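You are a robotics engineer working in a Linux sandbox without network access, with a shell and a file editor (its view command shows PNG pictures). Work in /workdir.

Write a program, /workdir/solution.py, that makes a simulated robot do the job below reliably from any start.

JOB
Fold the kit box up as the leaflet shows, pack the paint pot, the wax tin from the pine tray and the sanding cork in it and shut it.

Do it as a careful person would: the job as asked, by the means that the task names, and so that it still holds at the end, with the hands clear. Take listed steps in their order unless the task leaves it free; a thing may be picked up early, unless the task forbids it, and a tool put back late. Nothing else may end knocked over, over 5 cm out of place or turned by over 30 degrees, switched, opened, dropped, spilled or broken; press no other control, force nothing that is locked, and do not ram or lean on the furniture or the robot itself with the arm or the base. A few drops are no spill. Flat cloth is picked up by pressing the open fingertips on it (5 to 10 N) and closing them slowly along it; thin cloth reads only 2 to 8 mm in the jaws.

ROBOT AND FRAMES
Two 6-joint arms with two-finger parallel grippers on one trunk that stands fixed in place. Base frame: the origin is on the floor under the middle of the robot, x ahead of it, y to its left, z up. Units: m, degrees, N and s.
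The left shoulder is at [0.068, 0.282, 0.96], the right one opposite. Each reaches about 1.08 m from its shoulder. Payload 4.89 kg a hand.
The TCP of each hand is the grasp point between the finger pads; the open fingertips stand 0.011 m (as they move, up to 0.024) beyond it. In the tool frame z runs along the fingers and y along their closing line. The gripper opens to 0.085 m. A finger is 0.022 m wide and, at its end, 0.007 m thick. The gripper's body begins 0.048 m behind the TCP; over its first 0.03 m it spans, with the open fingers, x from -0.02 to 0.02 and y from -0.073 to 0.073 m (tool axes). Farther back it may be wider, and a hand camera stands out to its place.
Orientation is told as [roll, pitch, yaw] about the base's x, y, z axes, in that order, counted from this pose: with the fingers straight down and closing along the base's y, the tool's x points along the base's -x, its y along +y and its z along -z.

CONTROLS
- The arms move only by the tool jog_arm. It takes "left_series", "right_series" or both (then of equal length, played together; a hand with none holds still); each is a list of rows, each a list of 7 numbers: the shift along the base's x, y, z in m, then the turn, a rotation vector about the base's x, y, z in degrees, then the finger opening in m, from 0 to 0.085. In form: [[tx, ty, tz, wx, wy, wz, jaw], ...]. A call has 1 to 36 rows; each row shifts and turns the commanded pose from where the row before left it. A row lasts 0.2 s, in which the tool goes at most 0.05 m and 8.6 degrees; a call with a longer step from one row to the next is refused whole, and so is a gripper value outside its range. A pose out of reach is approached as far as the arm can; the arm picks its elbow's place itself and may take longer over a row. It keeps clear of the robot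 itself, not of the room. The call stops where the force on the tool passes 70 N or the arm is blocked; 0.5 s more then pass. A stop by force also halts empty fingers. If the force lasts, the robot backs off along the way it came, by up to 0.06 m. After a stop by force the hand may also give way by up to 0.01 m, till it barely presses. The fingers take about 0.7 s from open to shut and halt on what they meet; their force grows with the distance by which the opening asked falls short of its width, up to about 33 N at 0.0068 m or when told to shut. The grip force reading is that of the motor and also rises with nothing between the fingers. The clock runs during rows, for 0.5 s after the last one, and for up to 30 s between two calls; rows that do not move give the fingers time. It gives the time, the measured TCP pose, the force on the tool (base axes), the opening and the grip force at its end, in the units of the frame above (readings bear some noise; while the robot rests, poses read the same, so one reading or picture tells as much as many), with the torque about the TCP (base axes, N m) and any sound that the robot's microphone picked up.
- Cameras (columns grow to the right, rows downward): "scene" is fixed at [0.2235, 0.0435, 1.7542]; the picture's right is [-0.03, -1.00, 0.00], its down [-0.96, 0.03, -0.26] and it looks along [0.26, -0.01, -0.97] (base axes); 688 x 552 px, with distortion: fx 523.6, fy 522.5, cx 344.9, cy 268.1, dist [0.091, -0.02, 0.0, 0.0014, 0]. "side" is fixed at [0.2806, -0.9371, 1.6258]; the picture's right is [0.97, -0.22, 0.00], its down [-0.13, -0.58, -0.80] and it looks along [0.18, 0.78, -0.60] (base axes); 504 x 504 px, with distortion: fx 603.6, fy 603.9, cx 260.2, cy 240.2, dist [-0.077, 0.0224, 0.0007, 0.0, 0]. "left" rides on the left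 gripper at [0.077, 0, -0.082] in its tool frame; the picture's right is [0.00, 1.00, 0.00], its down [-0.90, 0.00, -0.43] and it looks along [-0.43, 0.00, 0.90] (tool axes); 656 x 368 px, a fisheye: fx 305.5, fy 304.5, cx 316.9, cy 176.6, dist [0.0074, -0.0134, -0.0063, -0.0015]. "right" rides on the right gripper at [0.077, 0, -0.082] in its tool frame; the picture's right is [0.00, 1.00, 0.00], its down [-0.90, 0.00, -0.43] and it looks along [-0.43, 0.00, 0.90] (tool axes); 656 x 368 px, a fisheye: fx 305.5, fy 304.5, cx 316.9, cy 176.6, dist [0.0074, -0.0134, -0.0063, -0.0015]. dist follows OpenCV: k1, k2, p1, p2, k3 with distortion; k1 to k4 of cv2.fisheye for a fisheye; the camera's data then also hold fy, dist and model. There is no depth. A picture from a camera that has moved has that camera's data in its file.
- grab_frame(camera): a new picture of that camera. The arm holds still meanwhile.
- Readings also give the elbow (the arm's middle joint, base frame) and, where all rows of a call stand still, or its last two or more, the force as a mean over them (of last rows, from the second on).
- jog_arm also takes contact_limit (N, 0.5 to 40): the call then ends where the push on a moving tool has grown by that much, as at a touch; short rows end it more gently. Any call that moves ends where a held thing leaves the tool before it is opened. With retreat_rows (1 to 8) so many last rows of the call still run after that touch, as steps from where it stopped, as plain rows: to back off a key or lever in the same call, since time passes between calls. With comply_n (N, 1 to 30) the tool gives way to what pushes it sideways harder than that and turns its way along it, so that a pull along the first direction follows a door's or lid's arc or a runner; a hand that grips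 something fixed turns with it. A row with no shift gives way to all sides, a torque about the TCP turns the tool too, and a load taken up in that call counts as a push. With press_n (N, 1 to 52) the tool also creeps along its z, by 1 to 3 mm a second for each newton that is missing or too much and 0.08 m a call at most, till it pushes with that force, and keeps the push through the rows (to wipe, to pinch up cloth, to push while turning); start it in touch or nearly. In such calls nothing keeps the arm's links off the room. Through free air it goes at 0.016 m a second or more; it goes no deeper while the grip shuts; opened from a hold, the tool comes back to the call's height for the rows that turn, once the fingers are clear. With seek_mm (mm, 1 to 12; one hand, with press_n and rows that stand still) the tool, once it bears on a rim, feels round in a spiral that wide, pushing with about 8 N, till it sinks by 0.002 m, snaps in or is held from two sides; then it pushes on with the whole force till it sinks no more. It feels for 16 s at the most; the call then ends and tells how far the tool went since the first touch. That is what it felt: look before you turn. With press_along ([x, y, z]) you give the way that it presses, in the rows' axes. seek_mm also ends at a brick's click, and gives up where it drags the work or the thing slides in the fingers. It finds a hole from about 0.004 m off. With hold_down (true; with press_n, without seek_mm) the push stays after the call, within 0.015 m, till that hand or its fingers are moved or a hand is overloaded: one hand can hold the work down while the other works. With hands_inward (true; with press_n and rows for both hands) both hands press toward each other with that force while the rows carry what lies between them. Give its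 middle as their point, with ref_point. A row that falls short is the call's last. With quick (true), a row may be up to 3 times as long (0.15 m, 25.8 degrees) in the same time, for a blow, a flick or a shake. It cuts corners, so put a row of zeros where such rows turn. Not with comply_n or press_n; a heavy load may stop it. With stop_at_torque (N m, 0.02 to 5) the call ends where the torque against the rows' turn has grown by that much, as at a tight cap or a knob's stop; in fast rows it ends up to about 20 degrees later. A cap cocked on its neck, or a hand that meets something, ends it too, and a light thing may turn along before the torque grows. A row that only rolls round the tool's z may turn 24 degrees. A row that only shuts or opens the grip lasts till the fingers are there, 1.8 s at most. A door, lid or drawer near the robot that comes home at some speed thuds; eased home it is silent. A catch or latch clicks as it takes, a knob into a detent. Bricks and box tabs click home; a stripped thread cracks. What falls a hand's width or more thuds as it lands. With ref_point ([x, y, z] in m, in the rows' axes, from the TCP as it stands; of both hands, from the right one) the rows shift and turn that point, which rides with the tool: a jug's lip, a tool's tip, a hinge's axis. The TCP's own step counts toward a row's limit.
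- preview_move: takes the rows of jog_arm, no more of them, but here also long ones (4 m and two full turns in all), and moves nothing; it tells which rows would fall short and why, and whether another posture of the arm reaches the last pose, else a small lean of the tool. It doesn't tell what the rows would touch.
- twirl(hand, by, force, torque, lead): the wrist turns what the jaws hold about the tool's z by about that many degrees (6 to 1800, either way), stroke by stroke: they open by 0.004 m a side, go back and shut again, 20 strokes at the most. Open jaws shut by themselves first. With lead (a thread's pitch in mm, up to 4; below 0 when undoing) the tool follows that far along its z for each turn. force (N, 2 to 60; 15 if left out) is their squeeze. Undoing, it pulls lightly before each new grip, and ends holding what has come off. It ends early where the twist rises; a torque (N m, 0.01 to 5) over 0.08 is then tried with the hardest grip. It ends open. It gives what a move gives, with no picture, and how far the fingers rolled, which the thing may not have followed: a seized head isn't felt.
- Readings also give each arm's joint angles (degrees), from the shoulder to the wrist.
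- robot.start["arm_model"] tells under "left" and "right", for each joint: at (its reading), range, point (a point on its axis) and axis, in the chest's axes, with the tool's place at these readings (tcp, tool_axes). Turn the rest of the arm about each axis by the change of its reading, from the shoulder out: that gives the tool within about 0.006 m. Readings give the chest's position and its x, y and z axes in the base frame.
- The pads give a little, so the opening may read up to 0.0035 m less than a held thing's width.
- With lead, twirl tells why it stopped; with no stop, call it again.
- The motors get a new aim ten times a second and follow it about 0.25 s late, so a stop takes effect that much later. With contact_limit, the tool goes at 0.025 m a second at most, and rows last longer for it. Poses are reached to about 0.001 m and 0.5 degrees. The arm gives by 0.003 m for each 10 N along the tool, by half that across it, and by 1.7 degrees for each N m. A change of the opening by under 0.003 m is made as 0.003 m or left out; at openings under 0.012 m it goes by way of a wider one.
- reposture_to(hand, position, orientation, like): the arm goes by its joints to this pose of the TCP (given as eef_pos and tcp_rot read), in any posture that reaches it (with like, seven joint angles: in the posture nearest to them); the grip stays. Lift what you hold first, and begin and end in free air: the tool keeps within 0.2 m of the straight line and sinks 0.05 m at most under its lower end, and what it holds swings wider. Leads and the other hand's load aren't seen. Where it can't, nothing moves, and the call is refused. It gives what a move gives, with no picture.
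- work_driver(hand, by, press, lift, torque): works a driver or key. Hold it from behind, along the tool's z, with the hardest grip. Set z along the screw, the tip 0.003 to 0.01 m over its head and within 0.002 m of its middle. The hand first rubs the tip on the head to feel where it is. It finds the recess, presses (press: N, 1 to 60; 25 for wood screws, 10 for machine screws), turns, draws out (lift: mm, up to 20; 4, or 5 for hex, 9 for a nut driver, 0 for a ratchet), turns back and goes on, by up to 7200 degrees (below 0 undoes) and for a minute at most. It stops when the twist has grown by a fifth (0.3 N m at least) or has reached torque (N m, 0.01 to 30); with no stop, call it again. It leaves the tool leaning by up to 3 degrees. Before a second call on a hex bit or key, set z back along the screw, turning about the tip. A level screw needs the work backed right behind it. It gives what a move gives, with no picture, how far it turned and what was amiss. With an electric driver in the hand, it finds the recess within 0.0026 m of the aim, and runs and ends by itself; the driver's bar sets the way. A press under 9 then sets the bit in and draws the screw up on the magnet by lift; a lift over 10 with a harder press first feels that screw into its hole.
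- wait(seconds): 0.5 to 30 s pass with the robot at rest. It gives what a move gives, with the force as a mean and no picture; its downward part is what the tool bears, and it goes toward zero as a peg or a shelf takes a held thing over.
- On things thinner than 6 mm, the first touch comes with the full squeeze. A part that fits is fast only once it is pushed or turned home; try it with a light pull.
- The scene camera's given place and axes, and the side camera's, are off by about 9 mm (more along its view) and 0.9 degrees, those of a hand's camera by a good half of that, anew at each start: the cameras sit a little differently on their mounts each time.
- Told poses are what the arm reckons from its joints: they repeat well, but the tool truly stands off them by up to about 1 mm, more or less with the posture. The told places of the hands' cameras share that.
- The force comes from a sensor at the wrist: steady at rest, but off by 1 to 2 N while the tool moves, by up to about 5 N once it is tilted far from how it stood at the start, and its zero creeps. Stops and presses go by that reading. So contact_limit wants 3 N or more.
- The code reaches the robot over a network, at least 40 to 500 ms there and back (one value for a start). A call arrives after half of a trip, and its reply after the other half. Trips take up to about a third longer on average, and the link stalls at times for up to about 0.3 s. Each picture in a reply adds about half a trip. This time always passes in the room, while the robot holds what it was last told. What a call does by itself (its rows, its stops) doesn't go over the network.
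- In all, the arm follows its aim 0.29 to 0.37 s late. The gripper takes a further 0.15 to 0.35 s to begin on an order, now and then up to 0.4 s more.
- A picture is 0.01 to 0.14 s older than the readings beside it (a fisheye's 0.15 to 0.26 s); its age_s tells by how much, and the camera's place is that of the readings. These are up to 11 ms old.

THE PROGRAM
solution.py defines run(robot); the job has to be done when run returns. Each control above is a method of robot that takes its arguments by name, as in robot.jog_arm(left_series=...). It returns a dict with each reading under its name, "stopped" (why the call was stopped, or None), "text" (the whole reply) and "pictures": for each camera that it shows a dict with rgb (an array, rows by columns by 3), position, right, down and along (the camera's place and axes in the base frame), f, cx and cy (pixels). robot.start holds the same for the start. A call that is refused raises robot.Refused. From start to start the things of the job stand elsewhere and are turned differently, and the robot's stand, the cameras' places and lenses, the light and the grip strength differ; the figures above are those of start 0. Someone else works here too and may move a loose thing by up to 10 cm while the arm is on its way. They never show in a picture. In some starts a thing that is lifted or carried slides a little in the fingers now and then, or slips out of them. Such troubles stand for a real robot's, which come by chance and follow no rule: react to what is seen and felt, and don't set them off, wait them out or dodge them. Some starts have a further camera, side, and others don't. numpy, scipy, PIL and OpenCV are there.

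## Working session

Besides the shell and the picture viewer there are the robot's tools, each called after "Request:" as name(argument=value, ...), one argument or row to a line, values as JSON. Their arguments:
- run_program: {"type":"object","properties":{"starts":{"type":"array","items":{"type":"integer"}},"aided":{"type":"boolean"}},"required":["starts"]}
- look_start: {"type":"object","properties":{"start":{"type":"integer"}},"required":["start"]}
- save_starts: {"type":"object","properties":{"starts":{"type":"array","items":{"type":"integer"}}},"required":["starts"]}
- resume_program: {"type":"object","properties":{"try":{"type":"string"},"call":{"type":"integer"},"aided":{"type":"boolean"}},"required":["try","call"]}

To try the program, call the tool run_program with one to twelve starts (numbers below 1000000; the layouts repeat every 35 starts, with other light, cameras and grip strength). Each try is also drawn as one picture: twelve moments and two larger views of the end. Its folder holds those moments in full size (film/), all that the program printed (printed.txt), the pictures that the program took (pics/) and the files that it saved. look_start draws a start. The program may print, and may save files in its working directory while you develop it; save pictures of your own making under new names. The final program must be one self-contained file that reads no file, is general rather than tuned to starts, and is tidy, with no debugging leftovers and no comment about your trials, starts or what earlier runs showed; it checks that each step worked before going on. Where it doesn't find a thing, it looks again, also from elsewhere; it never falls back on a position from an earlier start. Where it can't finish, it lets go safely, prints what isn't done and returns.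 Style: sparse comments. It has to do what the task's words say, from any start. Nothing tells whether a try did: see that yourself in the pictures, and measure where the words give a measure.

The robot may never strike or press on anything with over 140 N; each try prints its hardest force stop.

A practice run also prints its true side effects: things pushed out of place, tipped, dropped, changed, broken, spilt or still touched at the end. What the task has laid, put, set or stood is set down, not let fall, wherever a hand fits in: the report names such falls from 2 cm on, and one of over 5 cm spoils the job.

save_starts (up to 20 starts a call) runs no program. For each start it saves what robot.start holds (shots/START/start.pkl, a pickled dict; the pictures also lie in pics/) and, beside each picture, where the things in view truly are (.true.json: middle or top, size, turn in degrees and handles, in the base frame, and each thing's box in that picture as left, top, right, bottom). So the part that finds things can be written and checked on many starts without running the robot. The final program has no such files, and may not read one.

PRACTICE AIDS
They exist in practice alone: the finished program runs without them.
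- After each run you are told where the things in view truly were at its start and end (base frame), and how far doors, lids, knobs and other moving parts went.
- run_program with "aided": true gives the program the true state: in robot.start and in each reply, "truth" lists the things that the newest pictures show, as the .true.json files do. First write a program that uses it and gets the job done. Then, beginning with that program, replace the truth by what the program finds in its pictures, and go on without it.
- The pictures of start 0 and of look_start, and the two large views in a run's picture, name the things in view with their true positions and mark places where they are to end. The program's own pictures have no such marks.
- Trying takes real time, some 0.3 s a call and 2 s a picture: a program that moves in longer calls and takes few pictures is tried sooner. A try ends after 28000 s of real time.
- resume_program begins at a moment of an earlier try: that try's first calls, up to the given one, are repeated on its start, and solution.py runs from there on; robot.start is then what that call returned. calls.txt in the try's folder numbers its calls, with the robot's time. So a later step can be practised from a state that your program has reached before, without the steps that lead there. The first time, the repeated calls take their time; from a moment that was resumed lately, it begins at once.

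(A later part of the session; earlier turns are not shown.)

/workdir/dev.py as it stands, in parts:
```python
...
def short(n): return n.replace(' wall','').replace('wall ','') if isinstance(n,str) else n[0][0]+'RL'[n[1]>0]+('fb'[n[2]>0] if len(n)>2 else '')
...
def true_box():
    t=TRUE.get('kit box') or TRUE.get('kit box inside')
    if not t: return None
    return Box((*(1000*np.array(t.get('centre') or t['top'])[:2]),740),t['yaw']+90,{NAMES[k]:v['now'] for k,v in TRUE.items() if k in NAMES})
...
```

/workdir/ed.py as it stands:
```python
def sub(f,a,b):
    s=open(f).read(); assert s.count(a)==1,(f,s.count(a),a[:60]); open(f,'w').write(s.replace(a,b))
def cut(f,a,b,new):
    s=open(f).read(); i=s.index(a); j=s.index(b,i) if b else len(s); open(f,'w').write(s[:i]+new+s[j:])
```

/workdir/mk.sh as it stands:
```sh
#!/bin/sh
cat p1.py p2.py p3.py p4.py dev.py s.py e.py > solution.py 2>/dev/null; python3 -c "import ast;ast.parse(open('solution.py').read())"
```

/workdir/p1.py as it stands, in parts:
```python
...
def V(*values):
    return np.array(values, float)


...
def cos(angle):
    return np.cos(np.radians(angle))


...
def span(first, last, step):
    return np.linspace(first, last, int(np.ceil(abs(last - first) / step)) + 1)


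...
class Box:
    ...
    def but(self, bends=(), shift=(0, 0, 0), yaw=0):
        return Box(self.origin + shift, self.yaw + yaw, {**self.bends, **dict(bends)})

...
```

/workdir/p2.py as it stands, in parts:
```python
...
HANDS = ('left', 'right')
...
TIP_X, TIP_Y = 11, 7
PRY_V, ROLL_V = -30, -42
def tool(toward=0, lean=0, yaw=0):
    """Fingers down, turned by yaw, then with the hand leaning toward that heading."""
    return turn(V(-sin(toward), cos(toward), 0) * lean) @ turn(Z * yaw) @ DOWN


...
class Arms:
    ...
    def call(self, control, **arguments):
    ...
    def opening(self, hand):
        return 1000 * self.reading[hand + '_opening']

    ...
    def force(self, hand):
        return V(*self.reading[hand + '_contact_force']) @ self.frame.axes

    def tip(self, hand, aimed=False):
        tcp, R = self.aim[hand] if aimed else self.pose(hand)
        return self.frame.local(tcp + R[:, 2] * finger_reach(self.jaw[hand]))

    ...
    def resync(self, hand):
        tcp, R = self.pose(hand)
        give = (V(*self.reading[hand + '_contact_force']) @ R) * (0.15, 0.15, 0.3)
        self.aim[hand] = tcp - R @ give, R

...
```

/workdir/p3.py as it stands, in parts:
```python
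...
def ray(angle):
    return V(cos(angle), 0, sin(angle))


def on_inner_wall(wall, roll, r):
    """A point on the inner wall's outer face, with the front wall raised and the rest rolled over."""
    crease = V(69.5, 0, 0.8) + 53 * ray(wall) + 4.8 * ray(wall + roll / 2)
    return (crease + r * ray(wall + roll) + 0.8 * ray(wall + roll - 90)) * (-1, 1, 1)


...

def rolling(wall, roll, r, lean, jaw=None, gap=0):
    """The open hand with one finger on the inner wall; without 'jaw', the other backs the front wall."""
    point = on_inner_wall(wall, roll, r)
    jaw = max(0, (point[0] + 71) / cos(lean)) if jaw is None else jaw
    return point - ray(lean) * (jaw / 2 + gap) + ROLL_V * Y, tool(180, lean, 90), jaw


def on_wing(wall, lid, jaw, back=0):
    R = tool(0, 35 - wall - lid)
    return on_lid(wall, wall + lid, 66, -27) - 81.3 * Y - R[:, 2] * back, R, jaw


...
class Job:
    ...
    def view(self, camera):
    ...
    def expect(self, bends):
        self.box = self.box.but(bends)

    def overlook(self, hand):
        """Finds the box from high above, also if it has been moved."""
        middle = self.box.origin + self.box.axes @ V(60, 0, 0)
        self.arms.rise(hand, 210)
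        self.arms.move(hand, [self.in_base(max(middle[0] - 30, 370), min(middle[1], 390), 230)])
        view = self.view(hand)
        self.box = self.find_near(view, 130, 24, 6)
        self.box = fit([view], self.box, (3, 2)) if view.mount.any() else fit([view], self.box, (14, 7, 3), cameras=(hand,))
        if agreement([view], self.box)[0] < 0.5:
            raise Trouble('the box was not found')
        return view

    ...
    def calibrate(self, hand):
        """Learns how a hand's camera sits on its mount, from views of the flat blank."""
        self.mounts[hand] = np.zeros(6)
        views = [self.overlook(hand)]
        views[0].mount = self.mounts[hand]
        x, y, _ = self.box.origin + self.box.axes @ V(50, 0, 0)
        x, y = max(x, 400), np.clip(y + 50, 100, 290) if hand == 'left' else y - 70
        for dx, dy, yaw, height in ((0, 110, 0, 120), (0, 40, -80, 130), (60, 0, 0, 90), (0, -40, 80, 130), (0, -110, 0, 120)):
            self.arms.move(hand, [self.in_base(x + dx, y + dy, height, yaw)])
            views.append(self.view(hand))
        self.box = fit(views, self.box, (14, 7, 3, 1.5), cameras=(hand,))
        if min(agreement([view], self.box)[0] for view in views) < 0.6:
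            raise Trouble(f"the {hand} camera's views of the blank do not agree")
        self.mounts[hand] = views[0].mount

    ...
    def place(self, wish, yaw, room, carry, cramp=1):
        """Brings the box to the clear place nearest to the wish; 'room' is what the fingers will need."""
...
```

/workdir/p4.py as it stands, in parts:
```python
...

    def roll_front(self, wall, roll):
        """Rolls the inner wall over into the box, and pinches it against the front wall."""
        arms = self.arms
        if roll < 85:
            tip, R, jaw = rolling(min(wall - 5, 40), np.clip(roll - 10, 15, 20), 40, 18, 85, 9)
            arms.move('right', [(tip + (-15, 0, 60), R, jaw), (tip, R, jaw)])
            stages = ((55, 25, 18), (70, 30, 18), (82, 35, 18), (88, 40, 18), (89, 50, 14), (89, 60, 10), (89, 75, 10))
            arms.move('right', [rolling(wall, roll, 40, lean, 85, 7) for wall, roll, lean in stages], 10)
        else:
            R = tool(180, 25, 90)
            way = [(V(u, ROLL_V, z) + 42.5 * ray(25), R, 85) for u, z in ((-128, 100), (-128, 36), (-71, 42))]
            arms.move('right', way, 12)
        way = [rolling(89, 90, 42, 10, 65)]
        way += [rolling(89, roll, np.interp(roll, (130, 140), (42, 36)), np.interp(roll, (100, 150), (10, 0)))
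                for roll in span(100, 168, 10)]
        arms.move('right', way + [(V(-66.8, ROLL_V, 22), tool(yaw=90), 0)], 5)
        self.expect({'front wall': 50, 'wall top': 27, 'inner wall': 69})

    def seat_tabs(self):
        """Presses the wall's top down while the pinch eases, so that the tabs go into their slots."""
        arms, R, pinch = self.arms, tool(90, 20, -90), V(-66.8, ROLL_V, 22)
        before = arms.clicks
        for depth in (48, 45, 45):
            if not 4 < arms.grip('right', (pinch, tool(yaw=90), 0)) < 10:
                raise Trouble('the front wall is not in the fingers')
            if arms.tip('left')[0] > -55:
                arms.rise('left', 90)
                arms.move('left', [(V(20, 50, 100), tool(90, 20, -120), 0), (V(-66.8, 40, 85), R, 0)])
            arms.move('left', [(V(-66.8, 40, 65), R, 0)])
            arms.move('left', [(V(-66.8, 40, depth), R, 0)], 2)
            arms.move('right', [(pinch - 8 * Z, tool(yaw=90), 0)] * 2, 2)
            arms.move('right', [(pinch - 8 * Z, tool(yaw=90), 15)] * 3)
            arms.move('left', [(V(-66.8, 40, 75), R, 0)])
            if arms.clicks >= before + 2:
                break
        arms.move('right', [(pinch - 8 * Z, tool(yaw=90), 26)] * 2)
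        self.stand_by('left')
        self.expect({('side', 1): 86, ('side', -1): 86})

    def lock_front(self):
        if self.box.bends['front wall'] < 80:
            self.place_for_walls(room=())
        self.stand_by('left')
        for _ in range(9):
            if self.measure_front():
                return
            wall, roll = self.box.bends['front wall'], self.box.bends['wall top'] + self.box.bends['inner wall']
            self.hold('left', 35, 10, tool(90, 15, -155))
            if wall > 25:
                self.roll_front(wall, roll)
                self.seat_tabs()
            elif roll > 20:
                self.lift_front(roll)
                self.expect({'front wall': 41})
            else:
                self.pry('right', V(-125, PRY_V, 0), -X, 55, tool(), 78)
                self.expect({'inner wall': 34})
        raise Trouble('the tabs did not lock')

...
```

```bash
cd /workdir; cut -c1-330 runs/055_start7025/log.txt | head -30; echo; cut -c1-300 runs/055_start7014/log.txt
```

```text
[6 10s] overl 474,264,120 err -0.3,0.4,0.4
[6 10s] -- locate
[12 21s] overl 473,265,120 err -0.5,0.5,0.4
[27 44s] calib 473,263,120 err -0.8,-0.7,0.3
[27 44s] left [-0.6  2.1 -4.4 -0.6 -0.2  0.1] z 740.3
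[29 48s] == survey
[35 56s] overl 473,264,120 err -0.9,-0.5,0.2
[47 85s] overl 426,252,3 err 0.4,-0.6,0.2
[52 96s] overr 428,255,3 err 1.5,2.1,0.3
[54 100s] TROUBLE in calibrate the hand fell short by 30 mm tips [ 10.1 134.8 320.8] [ 46.3  30.2 147.6] open 85.3 85.3 ['right hand out of reach, approached as far as the arm can: row 1 (row 1: the arm would meet the other arm; short by 0.029 m and 0.0 degrees)']
[60 113s] -- let_go
[66 121s] overl 426,252,3 err 0.3,-0.5,0.2
[66 121s] -- locate
[66 121s] -- recover
[71 131s] overr 427,255,3 err 1.4,2.2,0.4
[73 136s] TROUBLE in calibrate the hand fell short by 31 mm tips [ 10.6 134.  319.9] [ 45.8  29.1 148.4] open 85.3 85.3 ['right hand out of reach, approached as far as the arm can: row 1 (row 1: the arm would meet the other arm; short by 0.031 m and 0.0 degrees)']
[78 149s] -- let_go
[84 156s] overl 426,252,3 err 0.1,-0.6,0.2
[84 156s] -- locate
[84 156s] -- recover
[89 167s] overr 427,255,3 err 1.1,2.3,0.4
[91 171s] TROUBLE in calibrate the hand fell short by 32 mm tips [ 10.3 134.7 319.9] [ 45.5  28.6 149.9] open 85.3 85.3 ['right hand out of reach, approached as far as the arm can: row 1 (row 1: the arm would meet the other arm; short by 0.016 m and 0.0 degrees)']
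[97 185s] -- let_go
[103 192s] overl 426,252,3 err 0.2,-0.6,0.2
[103 192s] -- locate
[103 192s] -- recover
[108 203s] overr 427,255,3 err 1.3,1.9,0.4
[110 207s] TROUBLE in calibrate the hand fell short by 23 mm tips [ 10.3 135.  319.9] [ 48.3  31.8 141.6] open 85.3 85.3 ['right hand out of reach, approached as far as the arm can: row 1 (row 1: the arm would meet the other arm; short by 0.023 m and 0.0 degrees)']
[116 221s] -- let_go

[6 9s] overl 541,322,67 err 1.0,-0.2,-0.1
[6 9s] -- locate
[12 22s] overl 541,322,67 err 1.1,0.2,-0.1
[27 44s] calib 541,324,67 err 0.9,1.9,-0.3
[27 44s] left [ 0.7 -0.2 -0.1  0.   0.   0.2] z 740.3
[29 49s] == survey
[35 57s] overl 541,324,67 err 0.9,2.3,-0.3
[45 81s] overl 531,247,1 err 2.4,0.9,-0.2
[50 92s] overr 523,245,1 err -6.4,-1.3,0.0
[65 115s] calib 530,246,1 err 1.4,-0.1,-0.2
[65 115s] right [ 1.   5.2 -7.3  0.   0.7  0.3] z 740.3
[65 115s] == lay_out
[77 137s] lookl 532,248,1 err 2.1,1.6,-0.2
[89 156s] lookl 532,247,1 err 2.5,0.9,-0.2 sL=36(35)
[96 178s] lookl 532,247,1 err 2.3,1.5,-0.3 sL=85(85)
[109 198s] lookr 531,246,1 err 1.2,0.1,-0.1 eLb=-6(-1) eLf=-6(-1)
[120 217s] lookr 532,246,1 err 1.5,0.4,-0.1 eLf=-6(-1) sR=35(35)
[127 239s] lookr 531,246,1 err 1.4,0.4,-0.1 eLf=-6(-1) sR=86(86) eRb=0(-7) eRf=0(-7)
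[127 239s] == raise_sides
[133 251s] overl 531,246,1 err 1.7,0.1,0.0 eLf=-6(-1) eRb=-6(-7) eRf=-6(-7)
[143 269s] overl 538,229,2 err 1.9,0.4,0.5 eLf=-6(-1)
[154 292s] lookr 537,229,1 err 1.1,-0.2,0.4 eLb=-6(-1) eLf=-6(-1)
[171 350s] lookr 537,229,1 err 1.4,-0.1,0.5 eLb=-6(-1) eLf=-6(-1) eRb=87(87) eRf=88(89)
[182 369s] lookl 538,231,2 err 2.4,1.0,0.5 eLf=-1(-1)
[199 429s] lookl 539,231,2 err 2.7,1.3,-0.4 eLb=88(88) eLf=88(89)
[199 429s] == turn_ears_in
[206 443s] overl 537,229,2 err 2.0,0.7,-0.2
[216 462s] overl 520,182,2 err 2.4,-0.3,0.2
[260 562s] jog_arm  ['heard: click, click']
[268 574s] == lock_front
[274 585s] overl 524,183,2 err 1.2,0.6,-0.2
[284 609s] overl 385,196,1 err 2.0,0.7,0.6
[295 630s] lookr 384,195,0 err 1.2,0.2,0.4
[308 652s] lookr 384,196,0 err 0.7,-0.1,0.2 flap=38(36)
[315 665s] lookr 384,196,0 err 0.8,-0.1,0.1 flap=50(49)
[327 685s] lookr 384,196,0 err 0.6,-0.2,0.3
[338 704s] lookr 384,196,0 err 0.6,-0.3,0.3 wR=36(36)
[345 726s] lookr 384,195,0 err 1.4,-0.5,0.2 flap=55(49) wR=86(86)
[357 745s] lookl 385,197,0 err 2.2,1.1,0.3
[368 763s] lookl 385,197,0 err 1.7,0.8,0.3 wL=37(36)
[375 784s] lookl 385,197,0 err 1.6,1.3,0.1 wL=87(86) wR=94(86)
[375 784s] == crease_lid
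[381 793s] lookr 383,195,0 err 0.6,-1.0,0.1 flap=51(49) wR=89(86)
[396 831s] lookr 383,194,-0 err 0.6,-0.5,0.7 back=35(35)
[398 837s] == raise_back
[410 858s] pick paint pot [462.8  37.1] true (array([462.,  37., 757.]), 0) open 46.1
[413 863s] lookr 382,195,-1 err -0.2,-0.3,0.4
[420 874s] lookr 382,195,-1 err 0.1,-0.2,0.4
[420 874s] is_packed paint pot [353.1 225.8] true (array([353., 226., 754.]), 0) open 85.3
[430 894s] pick wax tin [487.8 -34.9] true (array([487., -34., 754.]), 0) open 51.9
[433 900s] lookr 383,195,-1 err 0.6,-0.3,0.0
[440 911s] lookr 382,195,-1 err -0.0,-0.0,0.4
[440 911s] is_packed wax tin [415. 223.] true (array([415., 223., 752.]), 0) open 85.3
[450 931s] pick sanding cork [ 512.8 -107.9] true (array([ 514., -108.,  754.]), 0) open 44.8
[453 937s] lookr 382,195,-0 err -0.2,0.1,0.5
[460 948s] lookr 382,194,-0 err 0.1,-0.6,0.5
[460 948s] is_packed sanding cork [381.1 163.4] true (array([382., 164., 752.]), 0) open 85.3
[460 948s] == pack
[466 960s] overl 383,196,-0 err 1.1,0.6,0.7
[476 983s] overl 444,182,-90 err 0.3,0.6,0.2
[480 990s] lookl 445,182,-90 err 0.9,1.0,-0.2
[501 1046s] lookl 445,176,-90 err 1.3,-4.7,-0.1 back=90(88) lid=91(92) flap=68(88)
[502 1051s] == shut
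```

```bash
cd /workdir; cat mont.py | head -20; python3 - <<'E'
import cv2,numpy as np
ims=[cv2.imread(f'runs/054_start7014/pics/{n}_right.png') for n in('241','258','265','287')]
cv2.imwrite('tmp.png',np.vstack([np.hstack(ims[:2]),np.hstack(ims[2:])]))
E
cat e.py; sed -n 176,204p runs/054_start7014/calls.txt | tr '\n' ';'
```

```text
import sys,numpy as np
from PIL import Image, ImageDraw
def mont(files,out,cols,scale=1.0,labels=None):
    ims=[Image.open(f).convert('RGB') if isinstance(f,str) else Image.fromarray(f) for f in files]
    ims=[i.resize((int(i.width*scale),int(i.height*scale)),Image.LANCZOS) for i in ims]
    w=max(i.width for i in ims);h=max(i.height for i in ims)
    rows=(len(ims)+cols-1)//cols
    M=Image.new('RGB',(w*cols,h*rows))
    d=ImageDraw.Draw(M)
    for k,i in enumerate(ims):
        M.paste(i,((k%cols)*w,(k//cols)*h))
        d.text(((k%cols)*w+3,(k//cols)*h+3),labels[k] if labels else (files[k][-22:] if isinstance(files[k],str) else str(k)),fill=(255,255,0))
    M.save(out)
if __name__=='__main__':
    mont(sys.argv[4:],sys.argv[1],int(sys.argv[2]),float(sys.argv[3]))
def run(robot):
    j=Job(robot); j.park(); v=j.view('scene')
    f0,t0=find_front_edge(v,740),find_tray(v,740)
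    out=[f0, None if t0 is None else t0.mean(0).round()]
    for x,y,yaw in [(400, -190, 90), (420, 60, 90), (340, -120, 0)]:
        j.arms.move('right',[j.in_base(x,y,300,yaw)]); v=j.view('right')
        t=find_tray(v,740); out+=['|',find_front_edge(v,740),None if t is None else t.mean(0).round()]
    print(*out)
    j.park()
176 381.5 s jog_arm;177 383.8 s jog_arm;178 386.3 s jog_arm;179 387.6 s wait;180 387.9 s grab_frame;181 394.7 s jog_arm;182 395.8 s jog_arm;183 396.1 s grab_frame;184 397.4 s jog_arm;185 400.6 s jog_arm;186 401.9 s wait;187 402.2 s grab_frame;188 406.4 s jog_arm;189 407.7 s jog_arm;190 411.1 s jog_arm;191 412.9 s jog_arm;192 416.1 s jog_arm;193 417.9 s jog_arm;194 419.5 s jog_arm;195 420.7 s jog_arm;196 422.1 s wait;197 422.4 s grab_frame;198 424.4 s jog_arm;199 426.9 s jog_arm;200 428.1 s jog_arm;201 432.8 s jog_arm;202 434.1 s wait;203 434.4 s grab_frame;204 436.4 s jog_arm;
```

View /workdir/tmp.png

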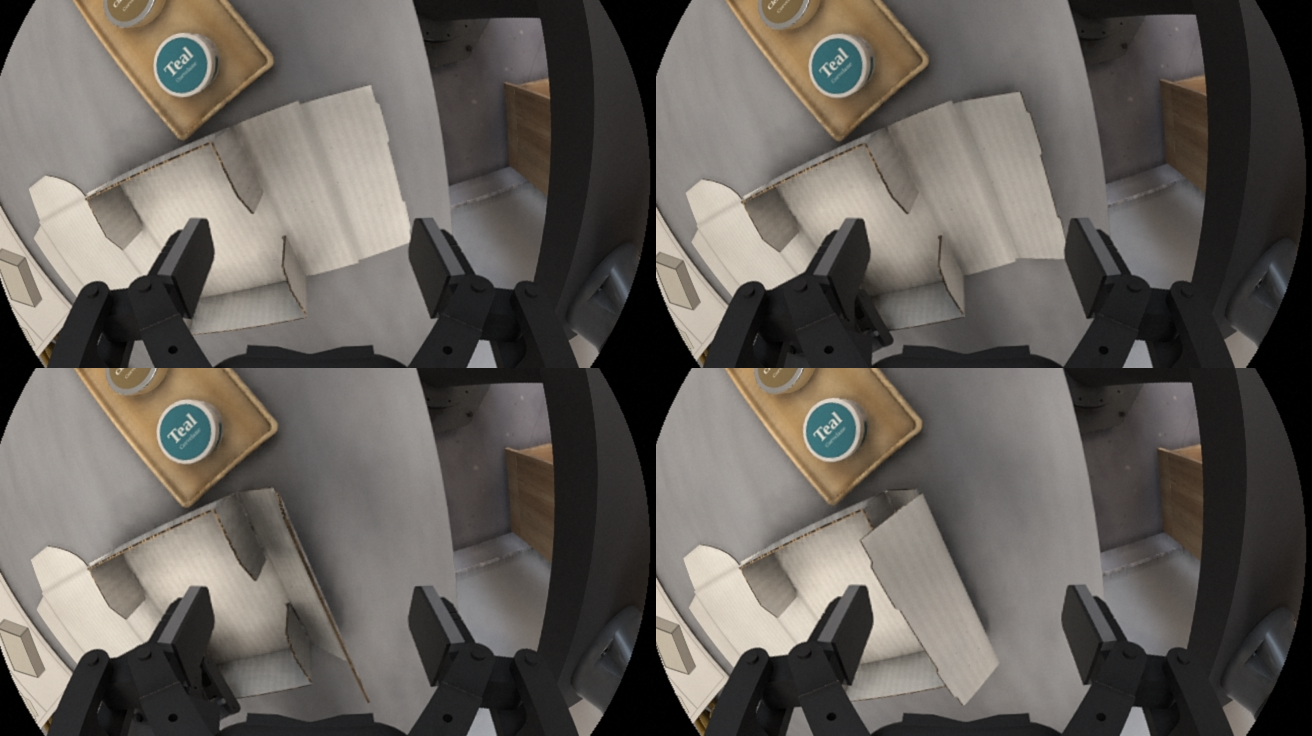

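```bash
cd /workdir; cat > e.py <<'E'
def run(robot):
    j=Job(robot); a=j.arms
    for h in HANDS: a.resync(h)
    j.view('right'); j.view('left'); j.view('scene'); t=true_box(); j.box=t
    print(t.origin,t.yaw,{short(k):v for k,v in t.bends.items() if abs(v)>1})
    for h in HANDS:
        a.jaw[h]=a.opening(h); print(h,a.tip(h),a.force(h),a.opening(h),a.reading[h+'_tcp_rot'])
E
echo "" > s.py; ./mk.sh; sed -n 222,236p runs/054_start7014/calls.txt
```

```text
222 480.1 s jog_arm
223 482.8 s jog_arm
224 484.0 s wait
225 484.3 s grab_frame
226 487.4 s jog_arm
227 491.5 s jog_arm
228 496.6 s jog_arm
229 498.3 s jog_arm
230 500.4 s jog_arm
231 502.6 s jog_arm
232 504.5 s jog_arm
233 506.8 s jog_arm
234 512.9 s jog_arm
235 515.1 s jog_arm
236 515.5 s grab_frame
```

Request:
resume_program(
  try="054_start7014",
  call=227,
  aided=true,
)

```text
start 7014: the program ran to its end; ended at 496 s after 5 calls; force stops 0; side effects: kit box is still touched; kit box inner is still touched; picture: runs/056_start7014/film.png
truly, at the start (base frame, m): kit box middle [0.54, 0.322, 0.741], turned -23.0 degrees; paint pot middle [0.463, 0.038, 0.756], turned -161.0 degrees; kit box inside top [0.54, 0.324, 0.742], turned -23.0 degrees; wax tin middle [0.488, -0.034, 0.754], turned -161.0 degrees; sanding cork middle [0.513, -0.107, 0.754], turned -161.0 degrees; pine tray middle [0.488, -0.036, 0.746], turned -161.0 degrees; kit box left side middle [0.438, 0.366, 0.741], turned to -0.0 degrees (shut 90.0, open 0.0); kit box left front ear middle [0.401, 0.277, 0.741], turned to -0.0 degrees (shut 90.0, open 0.0); kit box front wall middle [0.501, 0.234, 0.741], turned to -0.0 degrees (shut 90.0, open 0.0); kit box left back ear middle [0.477, 0.454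, 0.741], turned to 0.0 degrees (shut 90.0, open 0.0); kit box back wall middle [0.578, 0.411, 0.741], turned to -0.0 degrees (shut 90.0, open 0.0); kit box wall top middle [0.49, 0.208, 0.741], turned to -0.0 degrees (shut 90.0, open 0.0); kit box inner wall middle [0.479, 0.181, 0.741], turned to 0.0 degrees (shut 90.0, open 0.0); kit box right side middle [0.641, 0.279, 0.741], turned to -0.0 degrees (shut 90.0, open 0.0); kit box right front ear middle [0.602, 0.19, 0.741], turned to -0.0 degrees (shut 90.0, open 0.0); kit box right back ear middle [0.678, 0.367, 0.741], turned to 0.0 degrees (shut 90.0, open 0.0)
truly, at the end (base frame, m): kit box middle [0.518, 0.184, 0.741], turned -88.0 degrees; paint pot middle [0.463, 0.038, 0.756], turned -161.0 degrees; kit box inside top [0.519, 0.184, 0.742], turned -88.0 degrees; wax tin middle [0.488, -0.034, 0.754], turned -161.0 degrees; sanding cork middle [0.513, -0.107, 0.754], turned -161.0 degrees; kit box right front ear middle [0.454, 0.124, 0.77], turned to 90.7 degrees (shut 90.0, open 0.0); kit box wall top middle [0.45, 0.181, 0.796], turned to 12.1 degrees (shut 90.0, open 0.0); kit box left back ear middle [0.584, 0.244, 0.769], turned to 87.7 degrees (shut 90.0, open 0.0); kit box inner wall middle [0.476, 0.182, 0.805], turned to 62.6 degrees (shut 90.0, open 0.0); kit box front wall middle [0.449, 0.181, 0.768], turned to 90.5 degrees (shut 90.0, open 0.0); kit box back wall middle [0.614, 0.188, 0.741], turned to 0.0 degrees (shut 90.0, open 0.0); kit box left side middle [0.515, 0.269, 0.768], turned to 85.8 degrees (shut 90.0, open 0.0); kit box right back ear middle [0.588, 0.129, 0.77], turned to 88.7 degrees (shut 90.0, open 0.0); kit box right side middle [0.522, 0.098, 0.767], turned to 84.9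 degrees (shut 90.0, open 0.0); kit box left front ear middle [0.449, 0.237, 0.769], turned to 90.6 degrees (shut 90.0, open 0.0); kit box lid middle [0.707, 0.192, 0.741], turned to -0.0 degrees (shut 90.0, open 0.0)
truly, parts that move: kit box left side turns from 90 (shut) to 0 (open) degrees: -0 at the start, -0 to 145.4 on the way, 85.8 at the end; kit box left front ear turns from 90 (shut) to 0 (open) degrees: -0 at the start, -17.4 to 155.8 on the way, 90.6 at the end; kit box front wall turns from 90 (shut) to 0 (open) degrees: -0 at the start, -0 to 90.5 on the way, 90.5 at the end; kit box left back ear turns from 90 (shut) to 0 (open) degrees: 0 at the start, -17.3 to 154.7 on the way, 87.7 at the end; kit box back wall turns from 90 (shut) to 0 (open) degrees: -0 at the start, -0 to -0 on the way, 0 at the end; kit box wall top turns from 90 (shut) to 0 (open) degrees: -0 at the start, -0 to 12.7 on the way, 12.1 at the end; kit box inner wall turns from 90 (shut) to 0 (open) degrees: 0 at the start, 0 to 63.9 on the way, 62.6 at the end; kit box right side turns from 90 (shut) to 0 (open) degrees: -0 at the start, -0 to 144.3 on the way, 84.9 at the end
[518. 184. 740.] 2.0 {'front': 90.5, 'top': 12.1, 'inner': 62.6, 'sL': 85.8, 'eLb': 87.7, 'eLf': 90.6, 'sR': 84.9, 'eRb': 88.7, 'eRf': 90.7}
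left [37.6  8.9  2.5] [ 0.1 -1.4 37.6] 0.0 [14.2, -5.6, -153.7]
right [-75.1 -43.5  61.5] [-0.8 -0.8  1.6] 85.3 [-10.0, -0.1, 92.5]
```

Request:
resume_program(
  try="054_start7014",
  call=229,
  aided=true,
)

```text
start 7014: the program ran to its end; ended at 502 s after 5 calls; force stops 0; side effects: kit box is still touched; kit box front is still touched; kit box inner is still touched; picture: runs/057_start7014/film.png
truly, at the start (base frame, m): kit box middle [0.54, 0.322, 0.741], turned -23.0 degrees; paint pot middle [0.463, 0.038, 0.756], turned -161.0 degrees; kit box inside top [0.54, 0.324, 0.742], turned -23.0 degrees; wax tin middle [0.488, -0.034, 0.754], turned -161.0 degrees; sanding cork middle [0.513, -0.107, 0.754], turned -161.0 degrees; pine tray middle [0.488, -0.036, 0.746], turned -161.0 degrees; kit box left side middle [0.438, 0.366, 0.741], turned to -0.0 degrees (shut 90.0, open 0.0); kit box left front ear middle [0.401, 0.277, 0.741], turned to -0.0 degrees (shut 90.0, open 0.0); kit box front wall middle [0.501, 0.234, 0.741], turned to -0.0 degrees (shut 90.0, open 0.0); kit box left back ear middle [0.477, 0.454, 0.741], turned to 0.0 degrees (shut 90.0, open 0.0); kit box back wall middle [0.578, 0.411, 0.741], turned to -0.0 degrees (shut 90.0, open 0.0); kit box wall top middle [0.49, 0.208, 0.741], turned to -0.0 degrees (shut 90.0, open 0.0); kit box inner wall middle [0.479, 0.181, 0.741], turned to 0.0 degrees (shut 90.0, open 0.0); kit box right side middle [0.641, 0.279, 0.741], turned to -0.0 degrees (shut 90.0, open 0.0); kit box right front ear middle [0.602, 0.19, 0.741], turned to -0.0 degrees (shut 90.0, open 0.0); kit box right back ear middle [0.678, 0.367, 0.741], turned to 0.0 degrees (shut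 90.0, open 0.0)
truly, at the end (base frame, m): kit box middle [0.518, 0.184, 0.741], turned -88.0 degrees; paint pot middle [0.463, 0.038, 0.756], turned -161.0 degrees; kit box inside top [0.519, 0.184, 0.742], turned -88.0 degrees; wax tin middle [0.488, -0.034, 0.754], turned -161.0 degrees; sanding cork middle [0.513, -0.107, 0.754], turned -161.0 degrees; kit box right front ear middle [0.452, 0.126, 0.768], turned to 90.0 degrees (shut 90.0, open 0.0); kit box wall top middle [0.45, 0.181, 0.795], turned to 52.6 degrees (shut 90.0, open 0.0); kit box inner wall middle [0.452, 0.181, 0.771], turned to 126.8 degrees (shut 90.0, open 0.0); kit box front wall middle [0.448, 0.181, 0.768], turned to 90.5 degrees (shut 90.0, open 0.0); kit box left back ear middle [0.584, 0.241, 0.767], turned to 87.8 degrees (shut 90.0, open 0.0); kit box back wall middle [0.614, 0.187, 0.741], turned to 0.0 degrees (shut 90.0, open 0.0); kit box left side middle [0.514, 0.267, 0.768], turned to 91.2 degrees (shut 90.0, open 0.0); kit box right back ear middle [0.587, 0.13, 0.768], turned to 88.7 degrees (shut 90.0, open 0.0); kit box right side middle [0.521, 0.1, 0.768], turned to 88.3 degrees (shut 90.0, open 0.0); kit box left front ear middle [0.448, 0.235, 0.767], turned to 90.0 degrees (shut 90.0, open 0.0); kit box lid middle [0.706, 0.191, 0.741], turned to -0.0 degrees (shut 90.0, open 0.0)
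truly, parts that move: kit box left side turns from 90 (shut) to 0 (open) degrees: -0 at the start, -0 to 91.6 on the way, 91.2 at the end; kit box left front ear turns from 90 (shut) to 0 (open) degrees: -0 at the start, -0 to 96.4 on the way, 90 at the end; kit box front wall turns from 90 (shut) to 0 (open) degrees: -0 at the start, -0 to 90.6 on the way, 90.5 at the end; kit box left back ear turns from 90 (shut) to 0 (open) degrees: 0 at the start, 0 to 87.8 on the way, 87.8 at the end; kit box back wall turns from 90 (shut) to 0 (open) degrees: -0 at the start, -0 to -0 on the way, 0 at the end; kit box wall top turns from 90 (shut) to 0 (open) degrees: -0 at the start, -0 to 52.6 on the way, 52.6 at the end; kit box inner wall turns from 90 (shut) to 0 (open) degrees: 0 at the start, 0 to 132.1 on the way, 126.8 at the end; kit box right side turns from 90 (shut) to 0 (open) degrees: -0 at the start, -0 to 88.3 on the way, 88.3 at the end
[518. 184. 740.] 2.0 {'front': 90.5, 'top': 52.2, 'inner': 127.2, 'sL': 91.2, 'eLb': 87.8, 'eLf': 90.0, 'sR': 88.3, 'eRb': 88.7, 'eRf': 90.0}
left [36.7  8.7  2.6] [-1.3 -2.2 38.3] 0.0 [14.2, -5.6, -153.8]
right [-66.3 -43.1  24.6] [-5.7  0.5  7.4] 9.9 [1.1, -0.2, 92.2]
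```

```bash
cd /workdir; cp p3.py p3_054.py; cp p4.py p4_054.py; cat ed.py; python3 - <<'E'
exec(open('ed.py').read())
s=open('p3.py').read()
s=s.replace("min(middle[1], 390), 230)])","min(middle[1], 390 if hand == 'left' else 220), 230)])")
s=s.replace("if hand == 'left' else y - 70\n","if hand == 'left' else min(y - 70, 130)\n")
a=s.index("def rolling("); b=s.index("def on_wing(")
s=s[:a]+'''def wiping(u, z, lean):
    """The half open hand, with the back corner of its far fingertip at this place."""
    return V(u, ROLL_V, z) - ray(lean) * (12 + TIP_Y), tool(180, lean, 90), 24


def rolling(roll):
    """One finger on the inner wall while the other backs the upright front wall."""
    point, lean = on_inner_wall(89, roll, np.interp(roll, (130, 140), (42, 36))), np.interp(roll, (90, 150), (14, 0))
    jaw = max(0, (point[0] + 71) / cos(lean))
    return point - ray(lean) * jaw / 2 + ROLL_V * Y, tool(180, lean, 90), jaw


'''+s[b:]
open('p3.py','w').write(s)
s=open('p4.py').read()
a=s.index("    def roll_front("); b=s.index("    def seat_tabs(")
s=s[:a]+'''    def crease_top(self, wall, roll):
        """Pushes the front wall upright and presses its narrow top flat, which the roll alone may leave unbent."""
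        arms = self.arms
        start = min(on_inner_wall(wall - 5, roll - 10, r)[0] for r in (0, 53)) - 24
        arms.move('right', [wiping(start, 110, 20), wiping(start, 42, 20)])
        arms.move('right', [wiping(-95, 44, 20), wiping(-76, 51, 14)], 10)
        arms.move('right', [wiping(-72, 59, 10), wiping(-62, 59, 10)] + [wiping(-62, 50, 10)] * 12, 2.5)

    def roll_front(self):
        """Rolls the inner wall over into the box, and pinches it against the front wall."""
        way = [wiping(-61, 58, 12), wiping(-45, 59, 20)] + [rolling(roll) for roll in span(90, 168, 10)]
        self.arms.move('right', way + [(V(-66.8, ROLL_V, 22), tool(yaw=90), 0)], 5)
        self.expect({'front wall': 50, 'wall top': 42, 'inner wall': 54})

'''+s[b:]
s=s.replace("                self.roll_front(wall, roll)\n","                self.crease_top(wall, roll)\n                self.roll_front()\n")
open('p4.py','w').write(s)
E
cat > e.py <<'E'
def tell(j,what):
    a=j.arms; f=a.force('right'); tip=a.tip('right'); o=a.opening('right')
    a.call('grab_frame',camera='right'); a.call('grab_frame',camera='left'); t=true_box()
    print(what,t.origin[:2],[round(t.bends[k]) for k in('front wall','wall top','inner wall',('side',1),('side',-1))],'tip',tip,'F',f,'open %.1f'%o)
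def run(robot):
    j=Job(robot); a=j.arms
    j.view('right'); j.view('left'); j.view('scene'); t=true_box(); j.box=t.but(shift=V(*OFF))
    for h in HANDS: a.resync(h)
    a.jaw['left']=0
    tell(j,'start')
    mv=a.move
    def move(h,w,*x,**k):
        r=mv(h,w,*x,**k)
        if STEP and h=='right': tell(j,'move')
        return r
    a.move=move
    j.crease_top(t.bends['front wall'],t.bends['wall top']+t.bends['inner wall'])
    j.roll_front(); a.move=mv
    tell(j,'rolled'); j.seat_tabs(); print('clicks',a.clicks)
E
echo "OFF=(2,0,0.3); STEP=1" > s.py; ./mk.sh
```

```text
def sub(f,a,b):
    s=open(f).read(); assert s.count(a)==1,(f,s.count(a),a[:60]); open(f,'w').write(s.replace(a,b))
def cut(f,a,b,new):
    s=open(f).read(); i=s.index(a); j=s.index(b,i) if b else len(s); open(f,'w').write(s[:i]+new+s[j:])
```

Request:
resume_program(
  try="054_start7014",
  call=225,
  aided=true,
)

```text
start 7014: the program crashed; ended at 512 s after 22 calls; force stops 0; side effects: kit box is still touched; kit box inner is still touched; picture: runs/058_start7014/film.png
truly, at the start (base frame, m): kit box middle [0.54, 0.322, 0.741], turned -23.0 degrees; paint pot middle [0.463, 0.038, 0.756], turned -161.0 degrees; kit box inside top [0.54, 0.324, 0.742], turned -23.0 degrees; wax tin middle [0.488, -0.034, 0.754], turned -161.0 degrees; sanding cork middle [0.513, -0.107, 0.754], turned -161.0 degrees; pine tray middle [0.488, -0.036, 0.746], turned -161.0 degrees; kit box left side middle [0.438, 0.366, 0.741], turned to -0.0 degrees (shut 90.0, open 0.0); kit box left front ear middle [0.401, 0.277, 0.741], turned to -0.0 degrees (shut 90.0, open 0.0); kit box front wall middle [0.501, 0.234, 0.741], turned to -0.0 degrees (shut 90.0, open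 0.0); kit box left back ear middle [0.477, 0.454, 0.741], turned to 0.0 degrees (shut 90.0, open 0.0); kit box back wall middle [0.578, 0.411, 0.741], turned to -0.0 degrees (shut 90.0, open 0.0); kit box wall top middle [0.49, 0.208, 0.741], turned to -0.0 degrees (shut 90.0, open 0.0); kit box inner wall middle [0.479, 0.181, 0.741], turned to 0.0 degrees (shut 90.0, open 0.0); kit box right side middle [0.641, 0.279, 0.741], turned to -0.0 degrees (shut 90.0, open 0.0); kit box right front ear middle [0.602, 0.19, 0.741], turned to -0.0 degrees (shut 90.0, open 0.0); kit box right back ear middle [0.678, 0.367, 0.741], turned to 0.0 degrees (shut 90.0, open 0.0)
truly, at the end (base frame, m): kit box middle [0.518, 0.184, 0.741], turned -88.0 degrees; paint pot middle [0.463, 0.038, 0.756], turned -161.0 degrees; kit box inside top [0.519, 0.184, 0.742], turned -88.0 degrees; wax tin middle [0.488, -0.034, 0.754], turned -161.0 degrees; sanding cork middle [0.513, -0.107, 0.754], turned -161.0 degrees; kit box right front ear middle [0.465, 0.117, 0.773], turned to 113.4 degrees (shut 90.0, open 0.0); kit box wall top middle [0.447, 0.181, 0.796], turned to 12.1 degrees (shut 90.0, open 0.0); kit box inner wall middle [0.473, 0.182, 0.802], turned to 72.7 degrees (shut 90.0, open 0.0); kit box front wall middle [0.448, 0.181, 0.768], turned to 87.4 degrees (shut 90.0, open 0.0); kit box left back ear middle [0.584, 0.249, 0.774], turned to 87.7 degrees (shut 90.0, open 0.0); kit box back wall middle [0.614, 0.188, 0.741], turned to 0.0 degrees (shut 90.0, open 0.0); kit box right side middle [0.522, 0.094, 0.767], turned to 75.1 degrees (shut 90.0, open 0.0); kit box left side middle [0.514, 0.274, 0.767], turned to 75.4 degrees (shut 90.0, open 0.0); kit box right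 back ear middle [0.589, 0.124, 0.774], turned to 88.7 degrees (shut 90.0, open 0.0); kit box left front ear middle [0.46, 0.245, 0.773], turned to 112.6 degrees (shut 90.0, open 0.0); kit box lid middle [0.707, 0.192, 0.741], turned to -0.0 degrees (shut 90.0, open 0.0)
truly, parts that move: kit box left side turns from 90 (shut) to 0 (open) degrees: -0 at the start, -0 to 145.4 on the way, 75.4 at the end; kit box left front ear turns from 90 (shut) to 0 (open) degrees: -0 at the start, -17.4 to 155.8 on the way, 112.6 at the end; kit box front wall turns from 90 (shut) to 0 (open) degrees: -0 at the start, -0 to 91.3 on the way, 87.4 at the end; kit box left back ear turns from 90 (shut) to 0 (open) degrees: 0 at the start, -17.3 to 154.7 on the way, 87.7 at the end; kit box back wall turns from 90 (shut) to 0 (open) degrees: -0 at the start, -0 to -0 on the way, 0 at the end; kit box wall top turns from 90 (shut) to 0 (open) degrees: -0 at the start, -0 to 12.7 on the way, 12.1 at the end; kit box inner wall turns from 90 (shut) to 0 (open) degrees: 0 at the start, 0 to 72.7 on the way, 72.7 at the end; kit box right side turns from 90 (shut) to 0 (open) degrees: -0 at the start, -0 to 144.3 on the way, 75.1 at the end
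start [518. 184.] [48, 1, 30, 86, 85] tip [-122.   -51.1  129.3] F [-0.2 -0.2  0.6] open 85.3
move [518. 184.] [48, 1, 30, 86, 85] tip [-176.4  -42.6   35.2] F [-0.3 -0.6  0. ] open 24.4
move [518. 184.] [89, 2, 30, 86, 85] tip [-94.8 -42.5  46.8] F [-0.8  0.8  0.2] open 23.9
move [518. 184.] [91, 9, 48, 86, 85] tip [-80.5 -42.3  51.7] F [-1.4  0.4 10.4] open 26.7
move [518. 184.] [88, 12, 72, 75, 75] tip [-65.  -42.4  25.1] F [1.7 0.1 6.1] open 60.1
rolled [518. 184.] [88, 12, 72, 75, 75] tip [-65.  -42.4  25.1] F [1.7 0.1 6.1] open 60.1
Traceback (most recent call last):
  File "solution.py", line 1566, in run
    tell(j,'rolled'); j.seat_tabs(); print('clicks',a.clicks)
                      ~~~~~~~~~~~^^
  File "solution.py", line 1521, in g
    try: r=f(self,*a,**k)
           ~^^^^^^^^^^^^^
  File "solution.py", line 1179, in seat_tabs
    raise Trouble('the front wall is not in the fingers')
<run_path>.Trouble: the front wall is not in the fingers
```

```bash
cd /workdir; ls runs/058_start7014/pics runs/058_start7014/film | tr '\n' ' '; python3 - <<'E'
import cv2,numpy as np,glob
R=sorted(glob.glob('runs/058_start7014/pics/*right.png')); L=sorted(glob.glob('runs/058_start7014/pics/*left.png'))
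ims=[np.hstack([cv2.imread(r),cv2.imread(l)]) for r,l in list(zip(R,L))[-4:-1]]
cv2.imwrite('tmp.png',np.vstack(ims))
E
```

```text
runs/058_start7014/film: 00_0s.png 01_24s.png 02_49s.png 03_73s.png 04_96s.png 05_126s.png 06_173s.png 07_216s.png 08_273s.png 09_346s.png 10_428s.png 11_512s.png  runs/058_start7014/pics: 269_right.json 269_right.png 271_right.json 271_right.png 273_left.json 273_left.png 274_scene.json 274_scene.png 275_right.json 275_right.png 276_left.json 276_left.png 278_right.json 278_right.png 279_left.json 279_left.png 281_right.json 281_right.png 282_left.json 282_left.png 284_right.json 284_right.png 285_left.json 285_left.png 287_right.json 287_right.png 288_left.json 288_left.png 289_right.json 289_right.png 290_left.json 290_left.png 
```

View /workdir/tmp.png

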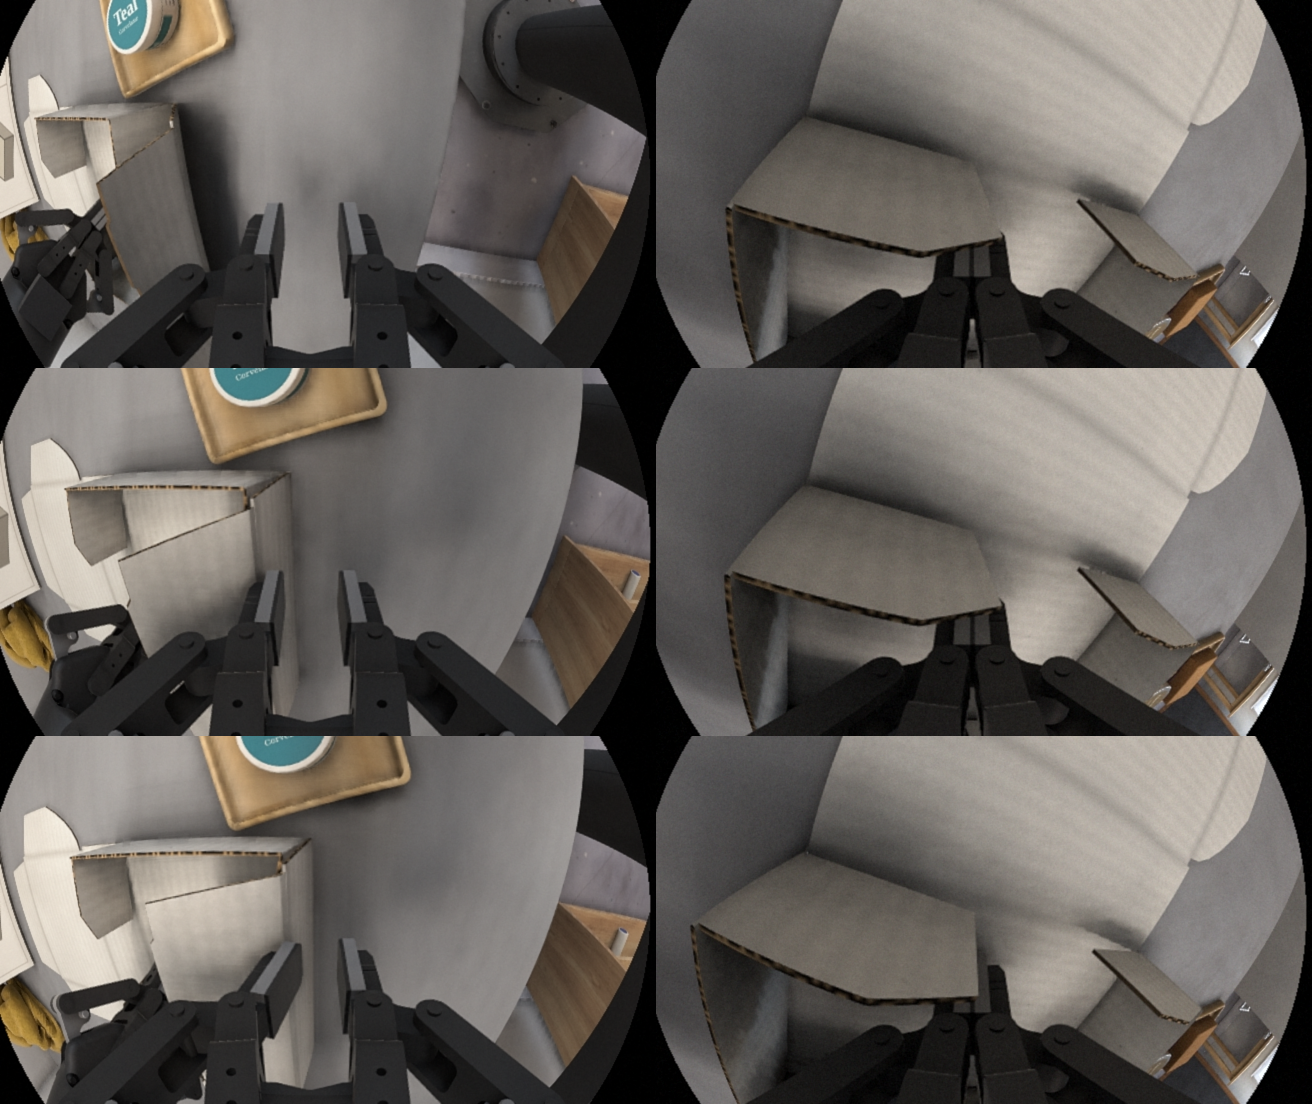

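```bash
cd /workdir; python3 - <<'E'
exec(open('ed.py').read())
cut('p3.py',"def wiping(","def on_wing(",'''def rolling(roll):
    """One finger on the inner wall while the other backs the upright front wall."""
    point = on_inner_wall(89, roll, np.interp(roll, (84, 100, 130, 140), (36, 42, 42, 36)))
    lean = np.interp(roll, (84, 100, 150), (20, 12, 0))
    jaw = max(0, (point[0] + 71) / cos(lean))
    return point - ray(lean) * jaw / 2 + ROLL_V * Y, tool(180, lean, 90), jaw


''')
cut('p4.py',"    def crease_top(","    def seat_tabs(",'''    def crease_top(self, clear):
        """Pushes the front wall upright and presses its narrow top flat, which the roll alone may leave unbent."""
        def way(*stations):
            return [(V(u, ROLL_V, z), tool(180, lean, 90), 0) for u, z, lean in stations]

        self.arms.move('right', way((clear - 16, 120, 18), (clear - 16, 42, 18)))
        self.arms.move('right', way((-100, 42, 22), (-81, 48, 25)), 10)
        self.arms.move('right', way((-77, 57, 25), (-68, 57, 25), *[(-67, 50, 25)] * 12), 2.5)
        self.arms.move('right', way((-74, 64, 25), (clear - 16, 100, 18)), 15)

    def roll_front(self, clear):
        """Rolls the inner wall over into the box, and pinches it against the front wall."""
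        tip, R, jaw = rolling(84)
        start = V(clear - 16 - jaw / 2, *tip[1:])
        self.arms.move('right', [(start + 45 * Z, R, jaw)] * 3 + [(start, R, jaw), (tip - 40 * X, R, jaw)], 14)
        self.arms.move('right', [rolling(roll) for roll in span(84, 168, 10)] + [(V(-66.8, ROLL_V, 22), tool(yaw=90), 0)], 5)
        self.expect({'front wall': 50, 'wall top': 42, 'inner wall': 54})

''')
sub('p4.py',"""                self.crease_top(wall, roll)
                self.roll_front()
""","""                clear = min(on_inner_wall(wall - 5, roll - 10, r)[0] for r in (0, 53)) - 8
                self.crease_top(clear)
                self.roll_front(clear)
""")
sub('e.py',"""    j.crease_top(t.bends['front wall'],t.bends['wall top']+t.bends['inner wall'])
    j.roll_front(); a.move=mv
""","""    wall,roll=t.bends['front wall'],t.bends['wall top']+t.bends['inner wall']
    clear = min(on_inner_wall(wall - 5, roll - 10, r)[0] for r in (0, 53)) - 8
    j.crease_top(clear); j.roll_front(clear); a.move=mv
""")
E
./mk.sh
```

```text
(no output)
```

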